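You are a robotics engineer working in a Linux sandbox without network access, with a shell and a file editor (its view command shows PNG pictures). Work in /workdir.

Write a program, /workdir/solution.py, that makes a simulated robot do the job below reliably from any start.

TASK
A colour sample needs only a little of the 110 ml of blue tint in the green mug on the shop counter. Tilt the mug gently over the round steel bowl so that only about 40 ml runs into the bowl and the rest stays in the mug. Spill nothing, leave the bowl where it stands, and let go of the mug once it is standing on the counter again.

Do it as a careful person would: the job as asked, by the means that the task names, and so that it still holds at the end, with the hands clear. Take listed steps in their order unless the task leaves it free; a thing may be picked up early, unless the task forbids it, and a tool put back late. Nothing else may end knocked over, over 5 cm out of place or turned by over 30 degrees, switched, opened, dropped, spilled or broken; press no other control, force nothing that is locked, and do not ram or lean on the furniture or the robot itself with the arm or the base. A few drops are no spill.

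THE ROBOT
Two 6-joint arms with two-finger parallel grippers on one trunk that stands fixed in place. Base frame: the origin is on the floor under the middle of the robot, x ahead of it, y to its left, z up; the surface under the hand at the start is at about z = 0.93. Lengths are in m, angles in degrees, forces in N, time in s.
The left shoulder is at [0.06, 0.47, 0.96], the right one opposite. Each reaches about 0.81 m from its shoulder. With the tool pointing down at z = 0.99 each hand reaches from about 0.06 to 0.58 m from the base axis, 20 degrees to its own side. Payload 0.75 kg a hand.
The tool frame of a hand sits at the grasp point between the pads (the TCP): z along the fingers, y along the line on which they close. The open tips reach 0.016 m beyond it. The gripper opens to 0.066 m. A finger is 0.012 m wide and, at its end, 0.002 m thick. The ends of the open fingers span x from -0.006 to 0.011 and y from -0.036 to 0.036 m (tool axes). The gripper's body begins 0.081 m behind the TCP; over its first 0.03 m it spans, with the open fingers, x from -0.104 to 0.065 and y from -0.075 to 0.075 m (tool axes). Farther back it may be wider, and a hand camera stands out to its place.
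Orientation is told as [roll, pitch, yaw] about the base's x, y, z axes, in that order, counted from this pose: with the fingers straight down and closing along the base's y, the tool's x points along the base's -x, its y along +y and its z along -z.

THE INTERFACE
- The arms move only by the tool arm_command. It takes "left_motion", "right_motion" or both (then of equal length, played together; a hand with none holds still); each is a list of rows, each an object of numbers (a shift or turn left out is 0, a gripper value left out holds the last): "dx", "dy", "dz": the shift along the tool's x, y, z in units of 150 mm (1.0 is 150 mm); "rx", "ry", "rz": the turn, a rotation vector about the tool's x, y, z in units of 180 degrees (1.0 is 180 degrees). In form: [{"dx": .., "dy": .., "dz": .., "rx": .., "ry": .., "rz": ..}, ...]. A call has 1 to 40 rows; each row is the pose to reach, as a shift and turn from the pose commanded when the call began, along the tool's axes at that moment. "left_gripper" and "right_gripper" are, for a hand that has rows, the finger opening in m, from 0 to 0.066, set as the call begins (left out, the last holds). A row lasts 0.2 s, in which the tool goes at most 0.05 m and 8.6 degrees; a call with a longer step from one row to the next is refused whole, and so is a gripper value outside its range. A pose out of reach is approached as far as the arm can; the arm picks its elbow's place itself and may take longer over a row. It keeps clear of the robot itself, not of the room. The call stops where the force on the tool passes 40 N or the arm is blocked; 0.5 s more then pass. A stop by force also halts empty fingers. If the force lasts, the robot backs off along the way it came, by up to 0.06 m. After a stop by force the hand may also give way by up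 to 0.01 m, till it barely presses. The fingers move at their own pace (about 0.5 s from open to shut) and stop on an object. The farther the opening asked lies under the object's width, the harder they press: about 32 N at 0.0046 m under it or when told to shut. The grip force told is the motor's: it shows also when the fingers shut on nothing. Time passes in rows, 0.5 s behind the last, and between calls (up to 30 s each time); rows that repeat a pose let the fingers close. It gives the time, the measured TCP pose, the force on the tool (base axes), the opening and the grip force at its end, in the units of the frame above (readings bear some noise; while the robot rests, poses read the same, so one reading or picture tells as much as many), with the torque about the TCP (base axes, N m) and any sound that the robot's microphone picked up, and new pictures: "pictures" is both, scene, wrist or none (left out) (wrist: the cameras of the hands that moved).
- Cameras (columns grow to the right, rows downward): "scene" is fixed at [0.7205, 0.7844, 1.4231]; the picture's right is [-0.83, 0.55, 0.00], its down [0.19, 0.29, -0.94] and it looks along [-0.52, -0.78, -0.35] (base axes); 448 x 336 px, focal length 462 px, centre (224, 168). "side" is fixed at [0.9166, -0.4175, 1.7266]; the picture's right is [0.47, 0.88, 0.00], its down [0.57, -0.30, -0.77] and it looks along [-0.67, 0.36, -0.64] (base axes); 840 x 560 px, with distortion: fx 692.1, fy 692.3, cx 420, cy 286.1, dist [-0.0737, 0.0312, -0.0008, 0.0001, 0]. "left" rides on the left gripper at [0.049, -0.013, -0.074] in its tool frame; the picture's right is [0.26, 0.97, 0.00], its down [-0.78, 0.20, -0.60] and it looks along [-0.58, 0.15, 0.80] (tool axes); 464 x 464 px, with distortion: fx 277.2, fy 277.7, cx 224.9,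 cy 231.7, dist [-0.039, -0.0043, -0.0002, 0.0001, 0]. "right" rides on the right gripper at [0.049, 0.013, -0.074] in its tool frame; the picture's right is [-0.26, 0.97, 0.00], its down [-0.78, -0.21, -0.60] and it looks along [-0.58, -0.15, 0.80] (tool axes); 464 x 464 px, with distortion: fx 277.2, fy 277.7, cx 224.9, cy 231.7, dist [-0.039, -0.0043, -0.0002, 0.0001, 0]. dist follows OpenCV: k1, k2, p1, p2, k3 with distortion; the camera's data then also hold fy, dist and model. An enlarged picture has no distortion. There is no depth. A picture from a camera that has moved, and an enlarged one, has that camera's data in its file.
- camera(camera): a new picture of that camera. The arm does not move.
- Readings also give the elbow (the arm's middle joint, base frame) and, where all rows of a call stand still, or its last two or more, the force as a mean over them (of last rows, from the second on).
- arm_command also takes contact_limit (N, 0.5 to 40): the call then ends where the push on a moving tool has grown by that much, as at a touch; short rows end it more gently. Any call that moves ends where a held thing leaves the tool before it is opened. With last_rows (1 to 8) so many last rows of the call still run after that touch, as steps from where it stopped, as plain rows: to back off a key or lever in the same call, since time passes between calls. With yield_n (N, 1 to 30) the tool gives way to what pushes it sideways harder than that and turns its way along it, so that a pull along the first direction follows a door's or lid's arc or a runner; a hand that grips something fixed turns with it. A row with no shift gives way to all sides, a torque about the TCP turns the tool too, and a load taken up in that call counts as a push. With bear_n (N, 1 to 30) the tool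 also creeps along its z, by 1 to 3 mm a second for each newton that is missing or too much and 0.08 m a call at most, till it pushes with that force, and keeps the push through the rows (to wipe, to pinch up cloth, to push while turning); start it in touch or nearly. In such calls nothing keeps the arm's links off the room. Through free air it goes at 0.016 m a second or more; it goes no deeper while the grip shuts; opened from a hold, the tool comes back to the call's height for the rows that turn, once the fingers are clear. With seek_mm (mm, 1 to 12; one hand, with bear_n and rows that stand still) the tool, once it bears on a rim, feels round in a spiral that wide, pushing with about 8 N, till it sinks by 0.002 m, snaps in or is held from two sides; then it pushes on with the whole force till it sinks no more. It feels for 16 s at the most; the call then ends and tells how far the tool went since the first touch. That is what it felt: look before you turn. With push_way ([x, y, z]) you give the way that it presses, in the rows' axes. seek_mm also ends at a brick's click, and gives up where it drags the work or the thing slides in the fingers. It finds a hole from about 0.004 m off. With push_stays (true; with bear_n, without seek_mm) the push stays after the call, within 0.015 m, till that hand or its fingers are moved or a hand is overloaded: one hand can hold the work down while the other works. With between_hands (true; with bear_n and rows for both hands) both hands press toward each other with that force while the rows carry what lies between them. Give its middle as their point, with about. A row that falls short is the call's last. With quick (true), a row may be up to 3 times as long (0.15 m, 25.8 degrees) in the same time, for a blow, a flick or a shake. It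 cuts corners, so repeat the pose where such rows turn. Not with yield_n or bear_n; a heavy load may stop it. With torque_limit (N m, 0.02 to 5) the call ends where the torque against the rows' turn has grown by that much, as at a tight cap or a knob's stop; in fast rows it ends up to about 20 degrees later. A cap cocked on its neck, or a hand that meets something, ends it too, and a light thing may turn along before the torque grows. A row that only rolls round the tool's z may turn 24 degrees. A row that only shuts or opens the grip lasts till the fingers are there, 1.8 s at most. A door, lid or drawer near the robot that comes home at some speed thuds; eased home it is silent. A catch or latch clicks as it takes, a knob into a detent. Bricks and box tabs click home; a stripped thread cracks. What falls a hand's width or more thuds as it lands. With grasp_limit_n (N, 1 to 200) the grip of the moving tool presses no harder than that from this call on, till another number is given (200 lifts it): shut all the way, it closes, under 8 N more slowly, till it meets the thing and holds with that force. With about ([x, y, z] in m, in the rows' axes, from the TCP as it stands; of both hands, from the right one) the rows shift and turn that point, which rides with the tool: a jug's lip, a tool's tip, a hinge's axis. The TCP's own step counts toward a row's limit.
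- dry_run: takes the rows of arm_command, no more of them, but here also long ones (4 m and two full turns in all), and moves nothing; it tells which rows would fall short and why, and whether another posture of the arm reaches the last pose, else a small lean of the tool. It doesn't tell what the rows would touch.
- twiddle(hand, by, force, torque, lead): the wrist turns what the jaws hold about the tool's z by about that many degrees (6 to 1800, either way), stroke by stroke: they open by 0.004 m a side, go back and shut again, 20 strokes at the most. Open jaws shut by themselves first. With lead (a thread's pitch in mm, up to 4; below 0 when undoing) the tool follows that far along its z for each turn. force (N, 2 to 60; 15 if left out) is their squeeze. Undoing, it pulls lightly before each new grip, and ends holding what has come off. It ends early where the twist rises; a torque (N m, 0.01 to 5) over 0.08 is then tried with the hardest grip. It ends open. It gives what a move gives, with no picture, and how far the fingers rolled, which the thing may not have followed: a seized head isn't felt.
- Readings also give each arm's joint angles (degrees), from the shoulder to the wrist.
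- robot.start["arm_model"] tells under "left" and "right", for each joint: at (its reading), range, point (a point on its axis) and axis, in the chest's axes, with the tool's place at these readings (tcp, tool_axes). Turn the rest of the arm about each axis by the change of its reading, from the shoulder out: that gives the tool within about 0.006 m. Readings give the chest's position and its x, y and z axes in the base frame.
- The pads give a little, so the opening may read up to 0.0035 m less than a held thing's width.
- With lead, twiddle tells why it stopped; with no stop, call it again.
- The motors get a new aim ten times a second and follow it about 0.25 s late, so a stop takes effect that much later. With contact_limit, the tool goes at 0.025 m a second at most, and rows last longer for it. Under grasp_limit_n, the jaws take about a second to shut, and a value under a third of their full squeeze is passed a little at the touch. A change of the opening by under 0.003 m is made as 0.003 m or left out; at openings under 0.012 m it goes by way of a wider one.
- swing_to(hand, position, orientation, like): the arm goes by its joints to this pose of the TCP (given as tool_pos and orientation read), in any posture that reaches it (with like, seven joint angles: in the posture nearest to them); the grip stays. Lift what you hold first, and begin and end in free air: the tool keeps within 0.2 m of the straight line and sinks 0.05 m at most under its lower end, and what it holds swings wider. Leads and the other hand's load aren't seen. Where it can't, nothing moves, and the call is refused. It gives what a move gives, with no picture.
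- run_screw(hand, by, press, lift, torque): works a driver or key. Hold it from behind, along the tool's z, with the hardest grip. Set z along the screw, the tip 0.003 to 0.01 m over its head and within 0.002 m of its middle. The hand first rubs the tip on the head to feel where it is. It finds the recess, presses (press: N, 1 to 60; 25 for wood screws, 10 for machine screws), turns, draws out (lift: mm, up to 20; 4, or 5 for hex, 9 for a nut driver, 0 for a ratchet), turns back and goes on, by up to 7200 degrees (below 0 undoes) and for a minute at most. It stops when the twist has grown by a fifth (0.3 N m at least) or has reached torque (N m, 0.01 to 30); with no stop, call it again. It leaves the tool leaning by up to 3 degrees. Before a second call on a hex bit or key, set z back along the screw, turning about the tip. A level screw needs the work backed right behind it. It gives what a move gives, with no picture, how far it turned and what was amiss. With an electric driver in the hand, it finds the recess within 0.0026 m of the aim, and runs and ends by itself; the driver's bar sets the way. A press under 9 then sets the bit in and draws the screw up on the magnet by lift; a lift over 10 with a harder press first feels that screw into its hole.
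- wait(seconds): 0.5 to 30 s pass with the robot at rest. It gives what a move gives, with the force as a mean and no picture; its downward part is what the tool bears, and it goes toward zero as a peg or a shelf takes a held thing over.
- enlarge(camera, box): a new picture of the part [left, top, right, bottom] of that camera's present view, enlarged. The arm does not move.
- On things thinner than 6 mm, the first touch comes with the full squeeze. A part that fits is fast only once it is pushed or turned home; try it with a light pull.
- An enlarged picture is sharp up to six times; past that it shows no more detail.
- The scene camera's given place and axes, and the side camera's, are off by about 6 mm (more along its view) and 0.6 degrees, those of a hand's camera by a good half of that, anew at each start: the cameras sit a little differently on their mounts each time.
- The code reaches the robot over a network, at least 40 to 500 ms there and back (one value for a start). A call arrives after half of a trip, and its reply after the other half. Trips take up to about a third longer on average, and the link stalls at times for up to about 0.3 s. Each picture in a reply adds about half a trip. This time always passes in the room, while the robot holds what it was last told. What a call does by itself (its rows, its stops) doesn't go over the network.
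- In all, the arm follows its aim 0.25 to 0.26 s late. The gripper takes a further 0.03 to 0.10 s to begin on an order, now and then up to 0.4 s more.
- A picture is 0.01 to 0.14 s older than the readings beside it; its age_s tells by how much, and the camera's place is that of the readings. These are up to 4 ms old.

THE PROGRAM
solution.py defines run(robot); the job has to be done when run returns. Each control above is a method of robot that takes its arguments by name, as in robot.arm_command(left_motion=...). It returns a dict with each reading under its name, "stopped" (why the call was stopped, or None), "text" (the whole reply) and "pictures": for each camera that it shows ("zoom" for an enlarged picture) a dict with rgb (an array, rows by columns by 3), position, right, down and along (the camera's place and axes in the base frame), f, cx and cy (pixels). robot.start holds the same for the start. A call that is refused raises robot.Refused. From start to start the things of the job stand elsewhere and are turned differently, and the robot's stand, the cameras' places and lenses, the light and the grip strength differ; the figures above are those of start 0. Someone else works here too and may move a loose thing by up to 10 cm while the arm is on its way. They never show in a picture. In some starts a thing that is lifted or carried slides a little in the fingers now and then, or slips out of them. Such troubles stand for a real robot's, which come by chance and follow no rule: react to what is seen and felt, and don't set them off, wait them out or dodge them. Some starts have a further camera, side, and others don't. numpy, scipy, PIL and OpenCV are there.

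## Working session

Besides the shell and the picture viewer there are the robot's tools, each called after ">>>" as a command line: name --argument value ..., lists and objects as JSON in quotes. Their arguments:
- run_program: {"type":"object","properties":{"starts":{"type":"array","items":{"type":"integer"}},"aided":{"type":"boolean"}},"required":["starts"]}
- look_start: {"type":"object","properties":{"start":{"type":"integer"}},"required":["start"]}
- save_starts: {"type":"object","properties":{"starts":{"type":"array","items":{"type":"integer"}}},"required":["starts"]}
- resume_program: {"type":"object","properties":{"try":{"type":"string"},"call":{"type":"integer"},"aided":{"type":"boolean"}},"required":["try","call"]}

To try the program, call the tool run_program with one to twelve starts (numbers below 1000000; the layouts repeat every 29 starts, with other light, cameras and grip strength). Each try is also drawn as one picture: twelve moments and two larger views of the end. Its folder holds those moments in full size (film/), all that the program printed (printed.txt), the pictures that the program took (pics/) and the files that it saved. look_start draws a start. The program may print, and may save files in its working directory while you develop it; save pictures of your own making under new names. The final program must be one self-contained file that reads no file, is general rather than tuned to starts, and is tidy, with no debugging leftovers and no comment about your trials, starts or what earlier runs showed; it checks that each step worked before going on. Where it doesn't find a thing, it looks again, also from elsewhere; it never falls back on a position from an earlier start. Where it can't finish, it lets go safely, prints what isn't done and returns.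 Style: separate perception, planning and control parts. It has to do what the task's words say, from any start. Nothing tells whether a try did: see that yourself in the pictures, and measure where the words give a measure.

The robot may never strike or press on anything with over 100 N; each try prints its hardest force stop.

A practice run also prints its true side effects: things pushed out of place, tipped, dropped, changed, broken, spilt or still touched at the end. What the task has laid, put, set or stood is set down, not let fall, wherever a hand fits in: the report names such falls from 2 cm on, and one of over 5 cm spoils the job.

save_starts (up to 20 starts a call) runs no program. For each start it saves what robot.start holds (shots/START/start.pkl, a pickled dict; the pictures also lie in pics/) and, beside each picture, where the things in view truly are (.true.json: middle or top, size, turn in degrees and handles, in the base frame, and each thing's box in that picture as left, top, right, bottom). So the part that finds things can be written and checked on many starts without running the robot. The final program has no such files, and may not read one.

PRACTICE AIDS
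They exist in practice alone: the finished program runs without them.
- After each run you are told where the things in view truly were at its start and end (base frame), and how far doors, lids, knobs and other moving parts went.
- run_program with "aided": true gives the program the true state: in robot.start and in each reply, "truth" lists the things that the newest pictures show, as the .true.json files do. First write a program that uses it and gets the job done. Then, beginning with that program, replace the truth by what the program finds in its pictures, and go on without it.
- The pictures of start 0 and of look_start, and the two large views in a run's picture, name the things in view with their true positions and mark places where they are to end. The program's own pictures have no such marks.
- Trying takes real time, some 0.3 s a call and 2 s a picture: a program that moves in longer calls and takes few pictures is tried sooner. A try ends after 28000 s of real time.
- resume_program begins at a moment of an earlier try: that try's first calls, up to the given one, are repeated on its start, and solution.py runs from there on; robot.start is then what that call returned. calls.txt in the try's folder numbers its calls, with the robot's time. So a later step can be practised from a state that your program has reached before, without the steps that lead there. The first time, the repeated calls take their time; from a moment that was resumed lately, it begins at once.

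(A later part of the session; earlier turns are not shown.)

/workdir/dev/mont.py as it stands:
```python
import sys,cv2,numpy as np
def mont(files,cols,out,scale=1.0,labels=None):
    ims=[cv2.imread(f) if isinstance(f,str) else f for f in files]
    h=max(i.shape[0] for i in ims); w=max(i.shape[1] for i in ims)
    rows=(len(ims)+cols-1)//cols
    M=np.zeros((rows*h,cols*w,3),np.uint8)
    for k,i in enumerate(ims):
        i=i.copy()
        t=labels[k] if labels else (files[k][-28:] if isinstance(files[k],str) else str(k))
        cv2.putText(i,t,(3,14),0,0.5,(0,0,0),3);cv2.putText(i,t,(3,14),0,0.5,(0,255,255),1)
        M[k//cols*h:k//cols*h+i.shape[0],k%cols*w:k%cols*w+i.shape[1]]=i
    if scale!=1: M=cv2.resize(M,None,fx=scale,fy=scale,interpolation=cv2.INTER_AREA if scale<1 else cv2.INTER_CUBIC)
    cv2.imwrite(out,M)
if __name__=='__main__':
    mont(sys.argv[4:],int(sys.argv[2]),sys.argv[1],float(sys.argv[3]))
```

View /workdir/dev/m1.png

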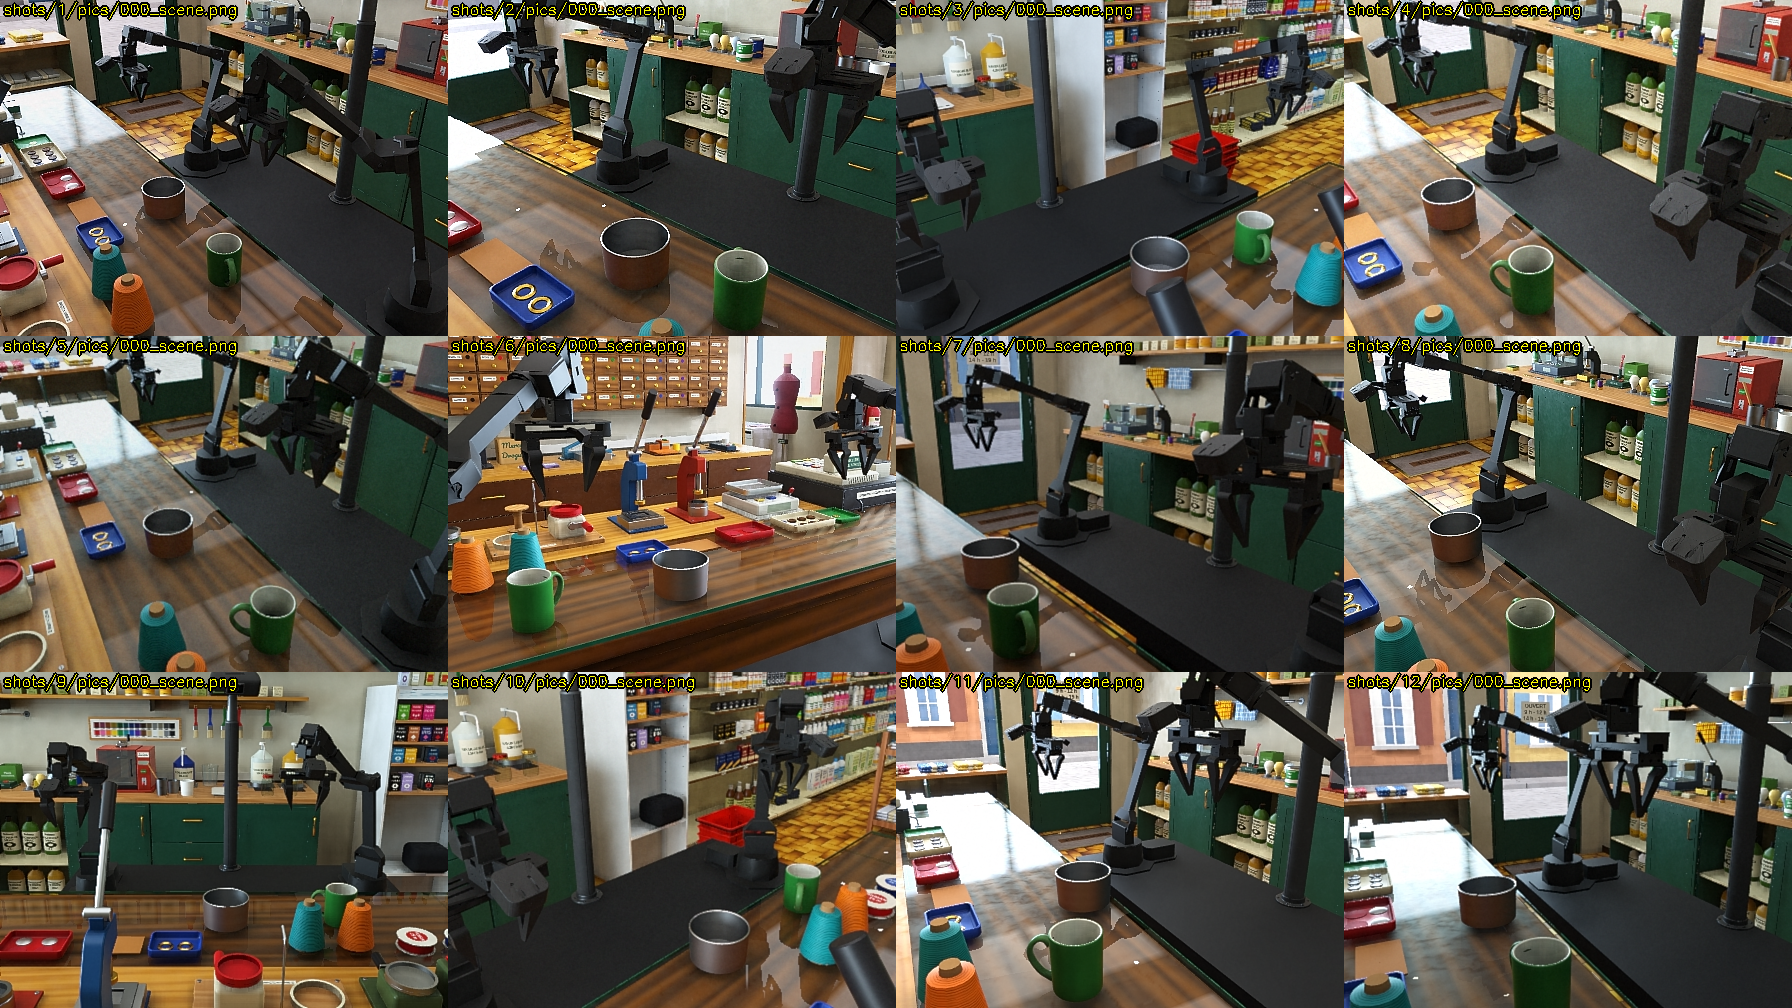

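View /workdir/dev/m2.png

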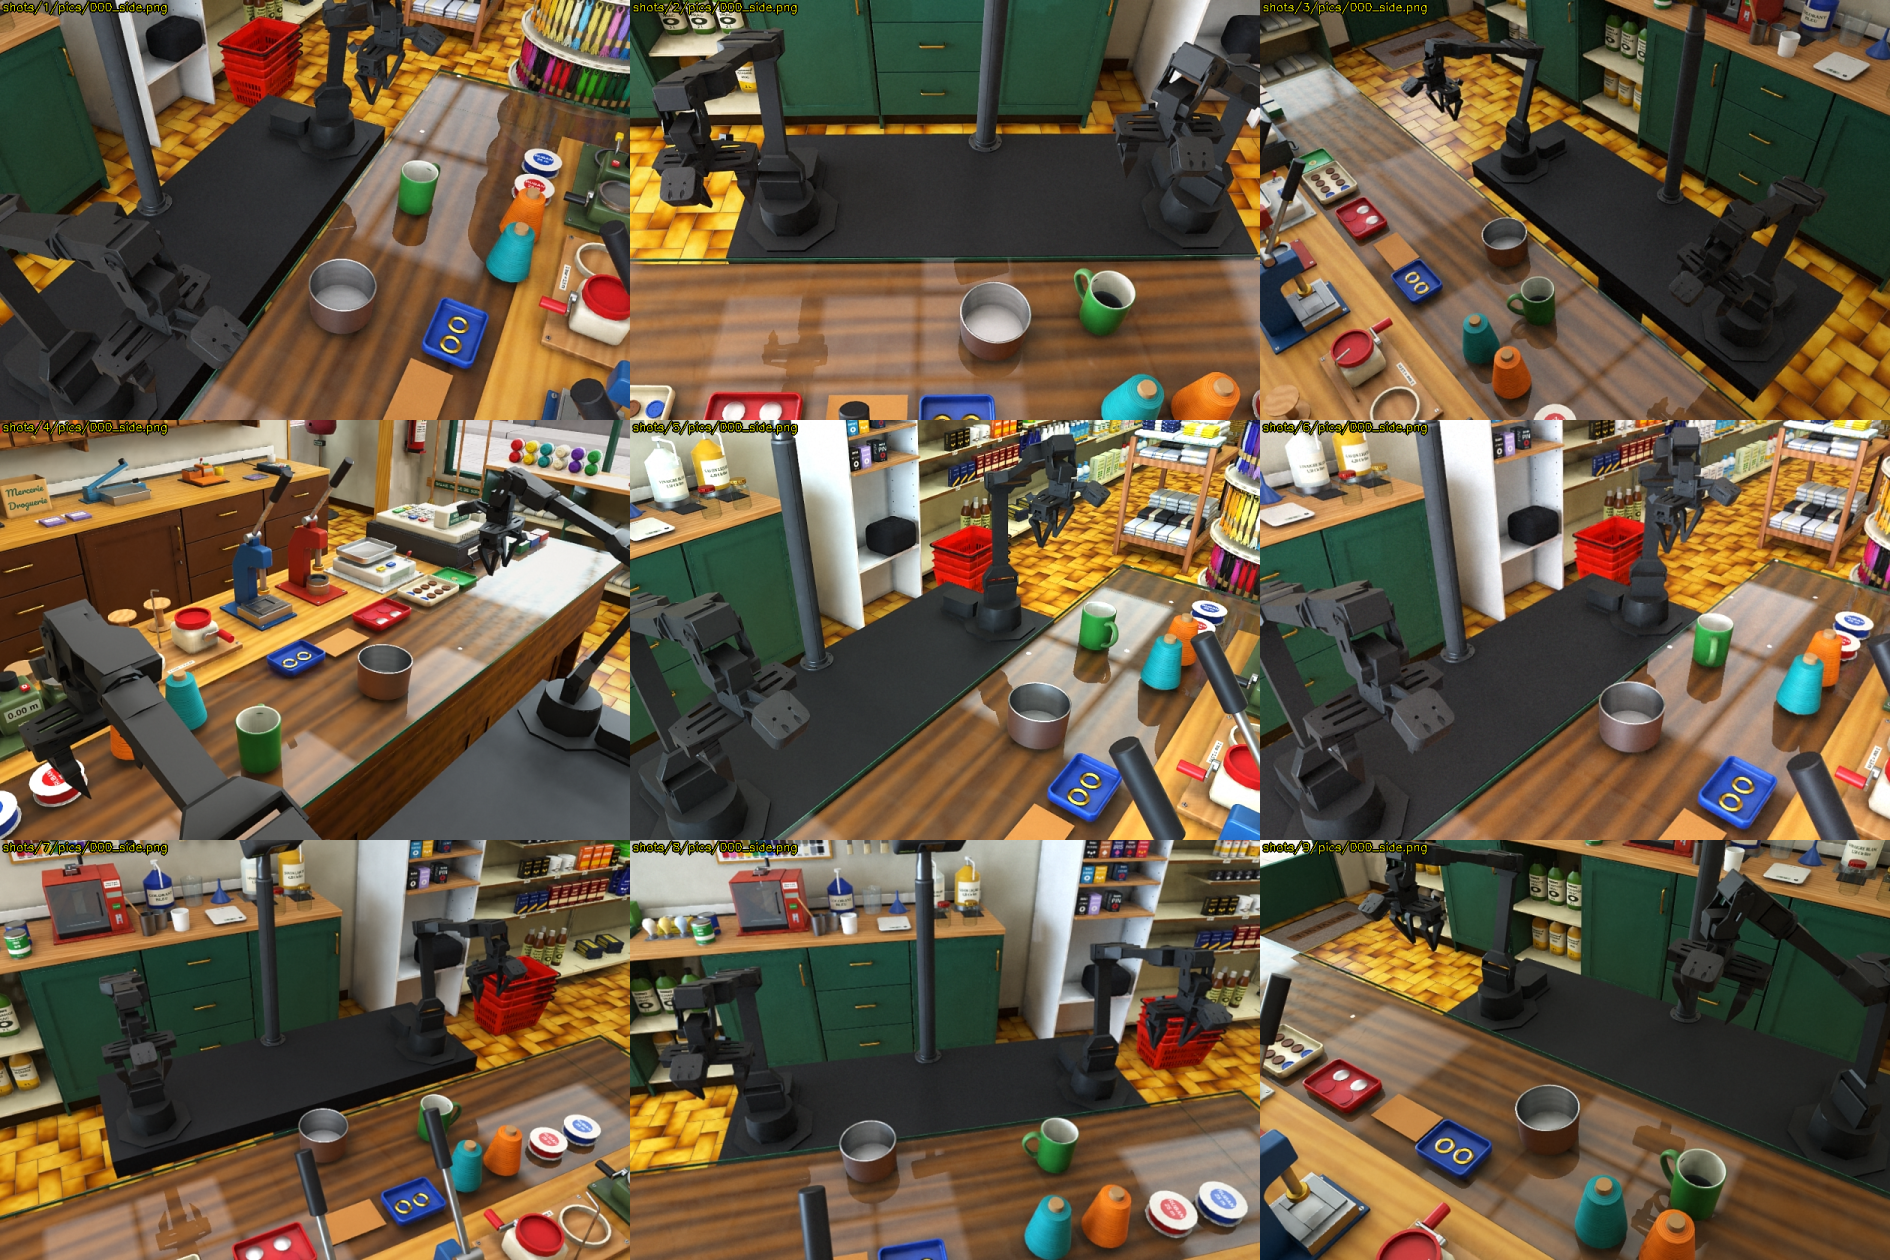

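View /workdir/dev/m3.png

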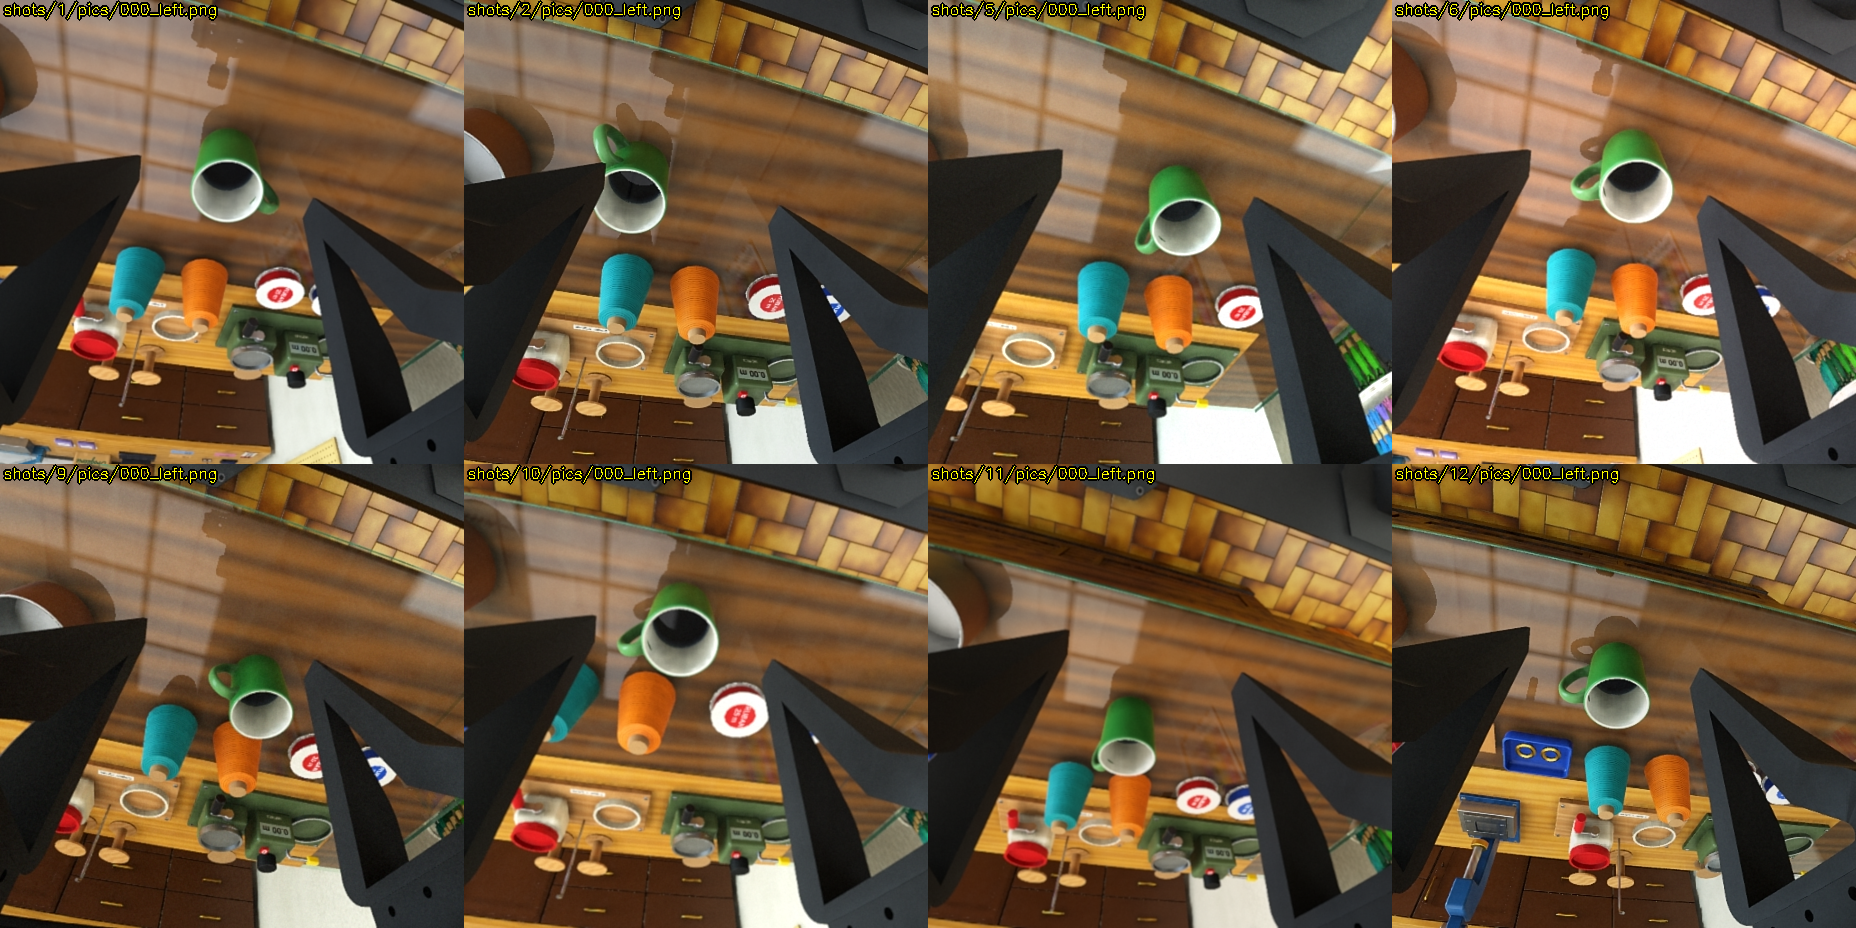

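```bash
cd /workdir; cat > dev/truth.py <<'E'
import pickle,json,glob,numpy as np
def things(s):
    out=[]
    for f in sorted(glob.glob(f'/workdir/shots/{s}/pics/*.true.json')):
        for t in json.load(open(f))['things']:
            if not any(t['name']==o['name'] and t['centre']==o['centre'] for o in out): out.append(t)
    return out
def start(s): return pickle.load(open(f'/workdir/shots/{s}/start.pkl','rb'))
def mugbowl(s):
    T=things(s); m=[t for t in T if t['name']=='mug'][0]; b=[t for t in T if 'bowl' in t['name']][0]
    y=np.radians(m['yaw']); return np.array(m['centre'][:2])-0.019*np.array([np.cos(y),np.sin(y)]),y,np.array(b['centre'][:2])
E
cd dev; python3 -c "
from truth import *
L=np.array([.06,.47]);R=np.array([.06,-.47]);n=np.linalg.norm
for s in range(29):
    m,y,b=mugbowl(s)
    T=things(s)+(things(s+29) if s<11 else [])
    c=[t['centre'][:2] for t in T if t['name']=='wool cone'][:1]; d=[t['centre'][:2] for t in T if t['name']=='blank dish'][:1]
    print(s,m.round(3),round(np.degrees(y)),b,'mugL %.2f mugR %.2f bowlL %.2f bowlR %.2f gap %.2f'%(n(m-L),n(m-R),n(b-L),n(b-R),n(m-b)),c,d)
"
```

```text
0 [0.397 0.227] 70 [ 0.437 -0.097] mugL 0.41 mugR 0.77 bowlL 0.68 bowlR 0.53 gap 0.33 [[0.575, 0.318]] [[0.585, -0.425]]
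1 [0.401 0.199] 71 [ 0.38  -0.138] mugL 0.44 mugR 0.75 bowlL 0.69 bowlR 0.46 gap 0.34 [[0.632, 0.215]] [[0.585, -0.425]]
2 [0.392 0.167] -144 [ 0.415 -0.032] mugL 0.45 mugR 0.72 bowlL 0.61 bowlR 0.56 gap 0.20 [[0.575, 0.174]] [[0.585, -0.425]]
3 [0.459 0.135] -31 [ 0.392 -0.089] mugL 0.52 mugR 0.72 bowlL 0.65 bowlR 0.51 gap 0.23 [[0.625, 0.238]] [[0.635, -0.475]]
4 [0.384 0.179] -44 [ 0.379 -0.173] mugL 0.44 mugR 0.73 bowlL 0.72 bowlR 0.44 gap 0.35 [[0.575, 0.33]] [[0.585, -0.425]]
5 [0.388 0.402] -30 [0.438 0.036] mugL 0.33 mugR 0.93 bowlL 0.58 bowlR 0.63 gap 0.37 [[0.575, 0.34]] [[0.585, -0.375]]
6 [0.358 0.277] -62 [ 0.359 -0.036] mugL 0.36 mugR 0.80 bowlL 0.59 bowlR 0.53 gap 0.31 [[0.575, 0.243]] [[0.585, -0.375]]
7 [0.51 0.17] 84 [ 0.436 -0.102] mugL 0.54 mugR 0.78 bowlL 0.68 bowlR 0.53 gap 0.28 [] []
8 [0.388 0.193] -103 [ 0.314 -0.211] mugL 0.43 mugR 0.74 bowlL 0.73 bowlR 0.36 gap 0.41 [[0.575, 0.217]] [[0.585, -0.475]]
9 [0.451 0.267] -105 [ 0.448 -0.031] mugL 0.44 mugR 0.83 bowlL 0.63 bowlR 0.59 gap 0.30 [[0.575, 0.158]] [[0.585, -0.475]]
10 [0.337 0.244] -64 [ 0.323 -0.046] mugL 0.36 mugR 0.77 bowlL 0.58 bowlR 0.50 gap 0.29 [[0.471, 0.215]] [[0.585, -0.425]]
11 [0.49  0.179] -34 [ 0.363 -0.093] mugL 0.52 mugR 0.78 bowlL 0.64 bowlR 0.48 gap 0.30 [] [[0.635, -0.425]]
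12 [0.426 0.255] -77 [ 0.405 -0.096] mugL 0.42 mugR 0.81 bowlL 0.66 bowlR 0.51 gap 0.35 [[0.625, 0.278]] []
13 [0.394 0.071] -169 [ 0.307 -0.056] mugL 0.52 mugR 0.64 bowlL 0.58 bowlR 0.48 gap 0.15 [[0.543, 0.215]] [[0.585, -0.425]]
14 [0.367 0.362] 175 [0.346 0.02 ] mugL 0.33 mugR 0.89 bowlL 0.53 bowlR 0.57 gap 0.34 [[0.575, 0.35]] [[0.585, -0.425]]
15 [0.43  0.261] 69 [ 0.408 -0.03 ] mugL 0.42 mugR 0.82 bowlL 0.61 bowlR 0.56 gap 0.29 [[0.625, 0.218]] [[0.635, -0.425]]
16 [0.318 0.055] -42 [ 0.302 -0.202] mugL 0.49 mugR 0.58 bowlL 0.71 bowlR 0.36 gap 0.26 [[0.531, 0.215]] []
17 [0.343 0.199] -105 [ 0.316 -0.095] mugL 0.39 mugR 0.73 bowlL 0.62 bowlR 0.45 gap 0.30 [[0.468, 0.315]] [[0.585, -0.325]]
18 [0.495 0.123] -167 [ 0.368 -0.093] mugL 0.56 mugR 0.74 bowlL 0.64 bowlR 0.49 gap 0.25 [[0.625, 0.297]] []
19 [0.455 0.178] 51 [ 0.474 -0.048] mugL 0.49 mugR 0.76 bowlL 0.66 bowlR 0.59 gap 0.23 [[0.625, 0.19]] [[0.635, -0.475]]
20 [0.357 0.17 ] 66 [ 0.447 -0.209] mugL 0.42 mugR 0.71 bowlL 0.78 bowlR 0.47 gap 0.39 [[0.542, 0.265]] [[0.635, -0.375]]
21 [0.514 0.134] -172 [ 0.464 -0.108] mugL 0.56 mugR 0.76 bowlL 0.71 bowlR 0.54 gap 0.25 [[0.632, 0.315]] []
22 [0.362 0.169] -46 [ 0.323 -0.097] mugL 0.43 mugR 0.71 bowlL 0.63 bowlR 0.46 gap 0.27 [[0.575, 0.226]] [[0.585, -0.475]]
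23 [0.466 0.145] 47 [ 0.442 -0.108] mugL 0.52 mugR 0.74 bowlL 0.69 bowlR 0.53 gap 0.25 [] [[0.585, -0.425]]
24 [0.449 0.256] 92 [0.418 0.001] mugL 0.44 mugR 0.82 bowlL 0.59 bowlR 0.59 gap 0.26 [[0.606, 0.2]] [[0.585, -0.325]]
25 [0.426 0.305] 81 [ 0.338 -0.136] mugL 0.40 mugR 0.86 bowlL 0.67 bowlR 0.43 gap 0.45 [[0.575, 0.249]] [[0.585, -0.425]]
26 [0.434 0.339] -74 [ 0.435 -0.165] mugL 0.40 mugR 0.89 bowlL 0.74 bowlR 0.48 gap 0.50 [[0.625, 0.219]] [[0.635, -0.425]]
27 [0.499 0.114] 50 [ 0.403 -0.138] mugL 0.56 mugR 0.73 bowlL 0.70 bowlR 0.48 gap 0.27 [] [[0.635, -0.475]]
28 [0.49  0.159] 59 [ 0.438 -0.012] mugL 0.53 mugR 0.76 bowlL 0.61 bowlR 0.59 gap 0.18 [[0.625, 0.164]] []
```

```bash
cd /workdir; cat > dev/xlib.py <<'E'
import numpy as np, cv2, time, pickle
from scipy.spatial.transform import Rotation as Rot
np.set_printoptions(precision=4, suppress=True, linewidth=160)
R0=np.diag([-1.,1,-1]); Z=np.array([0,0,1.])
def rpy(o): return Rot.from_euler('xyz',o,degrees=True).as_matrix()@R0
def torpy(R): return Rot.from_matrix(R@R0).as_euler('xyz',degrees=True)
def rot(ax,deg): ax=np.array(ax,float); return Rot.from_rotvec(ax/np.linalg.norm(ax)*np.radians(deg)).as_matrix()
def rv(R): return Rot.from_matrix(R).as_rotvec()
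class Arm:
    def __init__(s,robot,side):
        s.r=robot; s.side=side; s.last=robot.start
        s.p,s.R=s.meas()
    def meas(s): return np.array(s.last[s.side+'_tool_pos']),rpy(s.last[s.side+'_orientation'])
    def rows(s,poses):
        out=[]
        for p,R in poses:
            d=s.R.T@(p-s.p)/0.15; w=rv(s.R.T@R)/np.pi
            out.append(dict(zip(('dx','dy','dz','rx','ry','rz'),map(float,[*d,*w]))))
        return out
    def play(s,poses,grip=None,**kw):
        for i in range(0,len(poses),40):
            ch=poses[i:i+40]; a={s.side+'_motion':s.rows(ch)}
            if grip is not None: a[s.side+'_gripper']=grip
            k=dict(kw)
            if i+40<len(poses): k.pop('pictures',None)
            s.last=s.r.arm_command(**a,**k); s.p,s.R=ch[-1]
            if s.last['stopped']: print('STOPPED',s.last['stopped']); s.p,s.R=s.meas(); break
        return s.last
    def line(s,p,R,v=0.03,w=6,hold=0):
        p=np.array(p,float); ww=rv(R@s.R.T)
        n=max(1,int(np.ceil(max(np.linalg.norm(p-s.p)/v,np.degrees(np.linalg.norm(ww))/w))))
        return [(s.p+(p-s.p)*k/n,Rot.from_rotvec(ww*k/n).as_matrix()@s.R) for k in range(1,n+1)]+[(p,R)]*hold
    def go(s,p,R=None,v=0.03,w=6,hold=0,**kw):
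        return s.play(s.line(p,s.R if R is None else R,v,w,hold),**kw)
    def rep(s,tag=''):
        p,R=s.meas(); l=s.last; d=s.side
        print(tag,'t',l['time_s'],'p',p,'err mm',((p-s.p)*1000).round(1),'rot',np.degrees(rv(R@s.R.T)).round(1),'q',l[d+'_joint angles'],'F',l[d+'_ft_force'],'M',l[d+'_moment'],'w',l[d+'_width'],l[d+'_finger_force'])
def mugbowl(T):
    T=T['things'] if isinstance(T,dict) else T
    m=[t for t in T if t['name']=='mug'][0]; b=[t for t in T if 'bowl' in t['name']][0]
    y=np.radians(m['yaw']); return np.array(m['centre'][:2])-0.019*np.array([np.cos(y),np.sin(y)]),y,np.array(b['centre'][:2])
def az(a): return np.array([np.cos(a),np.sin(a),0])
E
cat > dev/e1.py <<'E'
def run(robot):
    import os
    print(os.getcwd(), os.listdir('.'))
    print(robot.start['truth'] if len(str(robot.start['truth']))<600 else str(robot.start['truth'])[:600])
    m,yaw,b=mugbowl(robot.start['truth'])
    L=Arm(robot,'left'); Rr=Arm(robot,'right')
    r=L.go([m[0]-0.05,m[1],1.2],rpy([0,0,0]),hold=2,pictures='wrist'); L.rep()
    print(r['text']); print([k for k in r])
    r=robot.enlarge(camera='left',box=[132,82,332,282]); print(r['text']); print({k:v for k,v in r['pictures']['zoom'].items() if k!='rgb'},r['pictures']['zoom']['rgb'].shape)
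    r=L.go([m[0]-0.03,m[1],1.16],rpy([0,30,0]),hold=2,pictures='wrist'); L.rep()
    r=robot.enlarge(camera='left',box=[112,60,352,300]); print(r['pictures']['zoom']['rgb'].shape)
    r=robot.enlarge(camera='side',box=[585,285,685,385]); print(r['pictures']['zoom']['rgb'].shape)
    r=robot.enlarge(camera='scene',box=[160,235,250,335]); print(r['pictures']['zoom']['rgb'].shape)
    r=robot.enlarge(camera='scene',box=[240,80,448,280]); print(r['pictures']['zoom']['rgb'].shape)
    Rr.go([b[0]-0.06,b[1]-0.06,1.16],rpy([0,10,45]),hold=2,pictures='wrist'); Rr.rep()
    r=robot.enlarge(camera='right',box=[112,60,352,300])
    r=robot.camera(camera='side'); print(list(r))
    print(robot.dry_run(left_motion=L.rows([(np.array([0.44,-0.2,1.1]),rpy([0,0,0]))]))['text'])
E
cat dev/xlib.py dev/e1.py > solution.py
```

```text
(no output)
```

>>> run_program --starts '[0]' --aided true

```text
start 0: the program ran to its end; ended at 8 s after 11 calls; force stops 0; side effects: none; picture: runs/003_start0/film.png
truly, at the start (base frame, m): mug middle [0.403, 0.245, 0.977], turned 70.0 degrees; cleaner bowl middle [0.437, -0.097, 0.965], turned 26.0 degrees; button blank middle [0.563, -0.46, 0.937], turned 0.0 degrees; ribbon reel middle [0.575, 0.463, 0.944], turned 0.0 degrees; button blank middle [0.563, -0.4, 0.937], turned 0.0 degrees; wool cone middle [0.575, 0.318, 0.99], turned 0.0 degrees; coat button middle [0.56, -0.59, 0.937], turned 0.0 degrees; blank dish middle [0.585, -0.425, 0.941], turned 90.0 degrees; ribbon reel middle [0.575, 0.578, 0.944], turned 0.0 degrees; coat button middle [0.56, -0.63, 0.937], turned 0.0 degrees; leather disc middle [0.606, -0.46, 0.935], turned 0.0 degrees; leather disc middle [0.606, -0.4, 0.935], turned 0.0 degrees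; coat button middle [0.56, -0.67, 0.937], turned 0.0 degrees; coat button middle [0.61, -0.59, 0.937], turned 0.0 degrees; button dish middle [0.585, -0.65, 0.941], turned 90.0 degrees; coat button middle [0.61, -0.63, 0.937], turned 0.0 degrees
truly, at the end (base frame, m): mug middle [0.403, 0.245, 0.977], turned 70.0 degrees; cleaner bowl middle [0.437, -0.097, 0.965], turned 26.0 degrees; leather luggage tag middle [0.57, -0.245, 0.931], turned 90.0 degrees; wool cone middle [0.575, 0.203, 0.99], turned 0.0 degrees; brass eyelet middle [0.585, -0.124, 0.936], turned 0.0 degrees; wool cone middle [0.575, 0.318, 0.99], turned 0.0 degrees; eyelet dish middle [0.585, -0.1, 0.941], turned 90.0 degrees; brass eyelet middle [0.585, -0.078, 0.936], turned 0.0 degrees; button blank middle [0.563, -0.4, 0.937], turned 0.0 degrees; leather disc middle [0.606, -0.4, 0.935], turned 0.0 degrees; blank dish middle [0.585, -0.425, 0.941], turned 90.0 degrees; button blank middle [0.563, -0.46, 0.937], turned 0.0 degrees; ribbon reel middle [0.575, 0.463, 0.944], turned 0.0 degrees; leather disc middle [0.606, -0.46, 0.935], turned 0.0 degrees; eyelet press lever middle [0.782, -0.2, 1.247], turned to -0.0 degrees (shut 0.0, open 55.0)
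truly, parts that move: eyelet press lever turns from 0 (shut) to 55 (open) degrees: -0 at the start, -0 to -0 on the way, -0 at the end
0.09, 0.09, 0.028], 'yaw': 0.0, 'tilt': 0, 'foot_top_z': [0.93, 0.958]}, {'name'
 t 2.8 p [0.3459 0.2268 1.1981] err mm [-0.6 -0.3 -1.9] rot [ 0.4 -0.2 -0.2] q [40.6, 11.9, 0.0, 46.7, -0.5, 121.6, 40.1] F [-13.5, 13.9, -18.0] M [-0.32, -0.26, -0.06] w 0.0661 0.1
time_s: 2.8
left_tool_pos: [0.3459, 0.2268, 1.1981]
left_orientation: [0.4, -0.2, -0.2]
left_ft_force: [-13.5, 13.9, -18.0]
left_mean force: [-12.78, 11.55, -17.37]
left_moment: [-0.32, -0.26, -0.06]
left_width: 0.0661
left_finger_force: 0.1
left_joint angles: [40.6, 11.9, 0.0, 46.7, -0.5, 121.6, 40.1]
left_elbow: [0.1509, 0.3921, 1.241]
right_tool_pos: [0.3003, -0.4705, 1.1581]
right_orientation: [-0.1, 0.4, 0.1]
right_ft_force: [1.0, -0.4, 1.2]
right_mean force: [0.87, -0.15, 1.33]
right_moment: [-0.08, 0.11, -0.05]
right_width: 0.0661
right_finger_force: 0.0
right_joint angles: [-0.1, -19.3, 0.0, 90.8, -0.1, 108.9, -0.2]
right_elbow: [0.017, -0.4698, 1.263]
left joints allow a turn about the tool's z of: [210.0, -130.0]
chest position: [-0.0001, -0.0001, 0.9599]
chest axes: [[1.0, 0.0, 0.0], [0.0, 1.0, 0.0], [0.0, 0.0, 1.0]]
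['stopped', 'text', 'time_s', 'left_tool_pos', 'left_orientation', 'left_ft_force', 'left_mean force', 'left_moment', 'left_width', 'left_finger_force', 'left_joint angles', 'left_elbow', 'right_tool_pos', 'right_orientation', 'right_ft_force', 'right_mean force', 'right_moment', 'right_width', 'right_finger_force', 'right_joint angles', 'right_elbow', "left joints allow a turn about the tool's z of", 'chest position', 'chest axes', 'truth', 'pictures']
2.28 times; it has an f, cx and cy of its own
{'position': array([0.2964, 0.2134, 1.2718]), 'right': array([-0.2524,  0.9676,  0.0065]), 'down': array([0.7742, 0.1979, 0.6012]), 'along': array([ 0.5805,  0.1568, -0.799 ]), 'f': 631.8, 'cx': 215.2, 'cy': 347.7, 'age_s': 0.09} (464, 464, 3)
 t 4.2 p [0.3485 0.2254 1.1891] err mm [-18.   -1.7  29.1] rot [  0.3 -24.5  -0.2] q [38.6, 15.3, 0.0, 43.8, 4.0, 125.4, 40.6] F [-16.9, 11.0, -18.2] M [-0.19, -0.36, 0.06] w 0.0661 0.1
(464, 464, 3)
(564, 840, 3)
(336, 448, 3)
(336, 448, 3)
 t 7.7 p [ 0.3653 -0.2103  1.1572] err mm [-11.7 -53.3  -2.8] rot [ 0.2 -1.8 -8. ] q [40.7, 21.0, 0.0, 42.1, -0.7, 125.5, 3.3] F [-18.1, -16.5, -19.3] M [0.21, -0.27, -0.06] w 0.0661 0.1
['stopped', 'text', 'taken', 'truth', 'pictures']
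left hand would fall short: row 1 (row 1: joint 5 at its end (1 is at the shoulder); short by 0.414 m and 28.0 degrees; no clear posture reaches the last pose from here)
```

```bash
cd /workdir; ls -R runs/003_start0 | head -70; head -c 1500 runs/003_start0/printed.txt; cat runs/003_start0/calls.txt | cut -c1-200
```

```text
runs/003_start0:
calls.txt
film
film.png
pics
printed.txt
solution.py

runs/003_start0/film:
00_0s.png
01_0s.png
02_0s.png
03_8s.png
04_8s.png
05_8s.png
06_8s.png
07_8s.png
08_8s.png
09_8s.png
10_8s.png
11_8s.png

runs/003_start0/pics:
000_left.json
000_left.png
000_right.json
000_right.png
000_scene.json
000_scene.png
000_side.json
000_side.png
001_left.json
001_left.png
002_zoom.json
002_zoom.png
003_left.json
003_left.png
004_zoom.json
004_zoom.png
005_zoom.json
005_zoom.png
006_zoom.json
006_zoom.png
007_zoom.json
007_zoom.png
008_right.json
008_right.png
010_zoom.json
010_zoom.png
011_side.json
011_side.png
/workdir/runs/003_start0 ['.link', 'solution.py', 'printed.txt', 'pics']
[{'name': 'mug', 'centre': [0.403, 0.245, 0.977], 'size': [0.116, 0.078, 0.095], 'yaw': 70.0, 'tilt': 0, 'foot_top_z': [0.93, 1.025], 'handles': [[0.422, 0.295, 0.985]]}, {'name': 'cleaner bowl', 'centre': [0.437, -0.097, 0.965], 'size': [0.12, 0.117, 0.07], 'yaw': 26.0, 'tilt': 0, 'foot_top_z': [0.93, 1.0]}, {'name': 'button blank', 'centre': [0.563, -0.46, 0.937], 'size': [0.036, 0.034, 0.007], 'yaw': 0.0, 'tilt': 0, 'foot_top_z': [0.934, 0.941]}, {'name': 'ribbon reel', 'centre': [0.575, 0.463, 0.944], 'size': [0.09, 0.09, 0.028], 'yaw': 0.0, 'tilt': 0, 'foot_top_z': [0.93, 0.958]}, {'name'
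 t 2.8 p [0.3459 0.2268 1.1981] err mm [-0.6 -0.3 -1.9] rot [ 0.4 -0.2 -0.2] q [40.6, 11.9, 0.0, 46.7, -0.5, 121.6, 40.1] F [-13.5, 13.9, -18.0] M [-0.32, -0.26, -0.06] w 0.0661 0.1
time_s: 2.8
left_tool_pos: [0.3459, 0.2268, 1.1981]
left_orientation: [0.4, -0.2, -0.2]
left_ft_force: [-13.5, 13.9, -18.0]
left_mean force: [-12.78, 11.55, -17.37]
left_moment: [-0.32, -0.26, -0.06]
left_width: 0.0661
left_finger_force: 0.1
left_joint angles: [40.6, 11.9, 0.0, 46.7, -0.5, 121.6, 40.1]
left_elbow: [0.1509, 0.3921, 1.241]
right_tool_pos: [0.3003, -0.4705, 1.1581]
right_orientation: [-0.1, 0.4, 0.1]
right_ft_force: [1.0, -0.4, 1.2]
right_mean force: [0.87, -0.15, 1.33]
right_moment: [-0.08, 0.11, -0.05]
right_width: 0.0661
right_finger_force: 0.0
right_joint angles: [-0.1, -19.3, 0.0, 90.8, -0.1, 108.9, -0.2]
right_elbow:1 2.8 s arm_command
2 3.0 s enlarge
3 4.2 s arm_command
4 4.3 s enlarge
5 4.6 s enlarge
6 4.8 s enlarge
7 5.0 s enlarge
8 7.7 s arm_command
9 7.9 s enlarge
10 8.1 s camera
11 8.3 s dry_run
```

View /workdir/runs/003_start0/film.png

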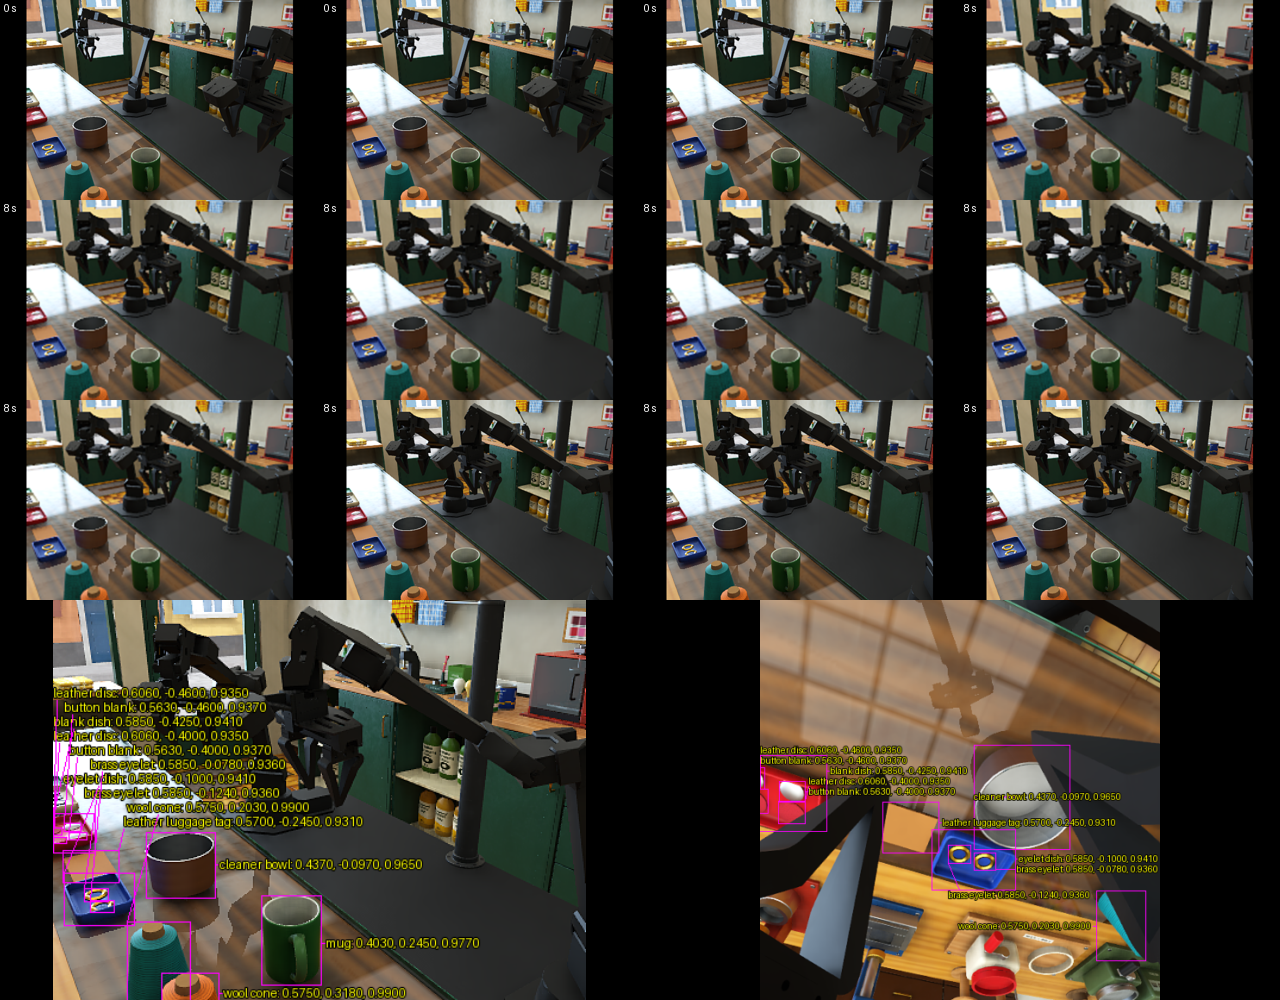

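```bash
cd /workdir; P=runs/003_start0/pics; python3 dev/mont.py dev/m1.png 3 1 $P/002_zoom.png $P/005_zoom.png $P/010_zoom.png $P/006_zoom.png $P/007_zoom.png $P/008_right.png; cat $P/005_zoom.json
```

```text
{"position": [0.9166, -0.4175, 1.7266], "right": [0.4735, 0.8808, 0.0], "down": [0.5667, -0.3047, -0.7655], "along": [-0.6743, 0.3625, -0.6434], "f": 3857.4, "cx": -789.0, "cy": 6.0, "age_s": 0.066}
```

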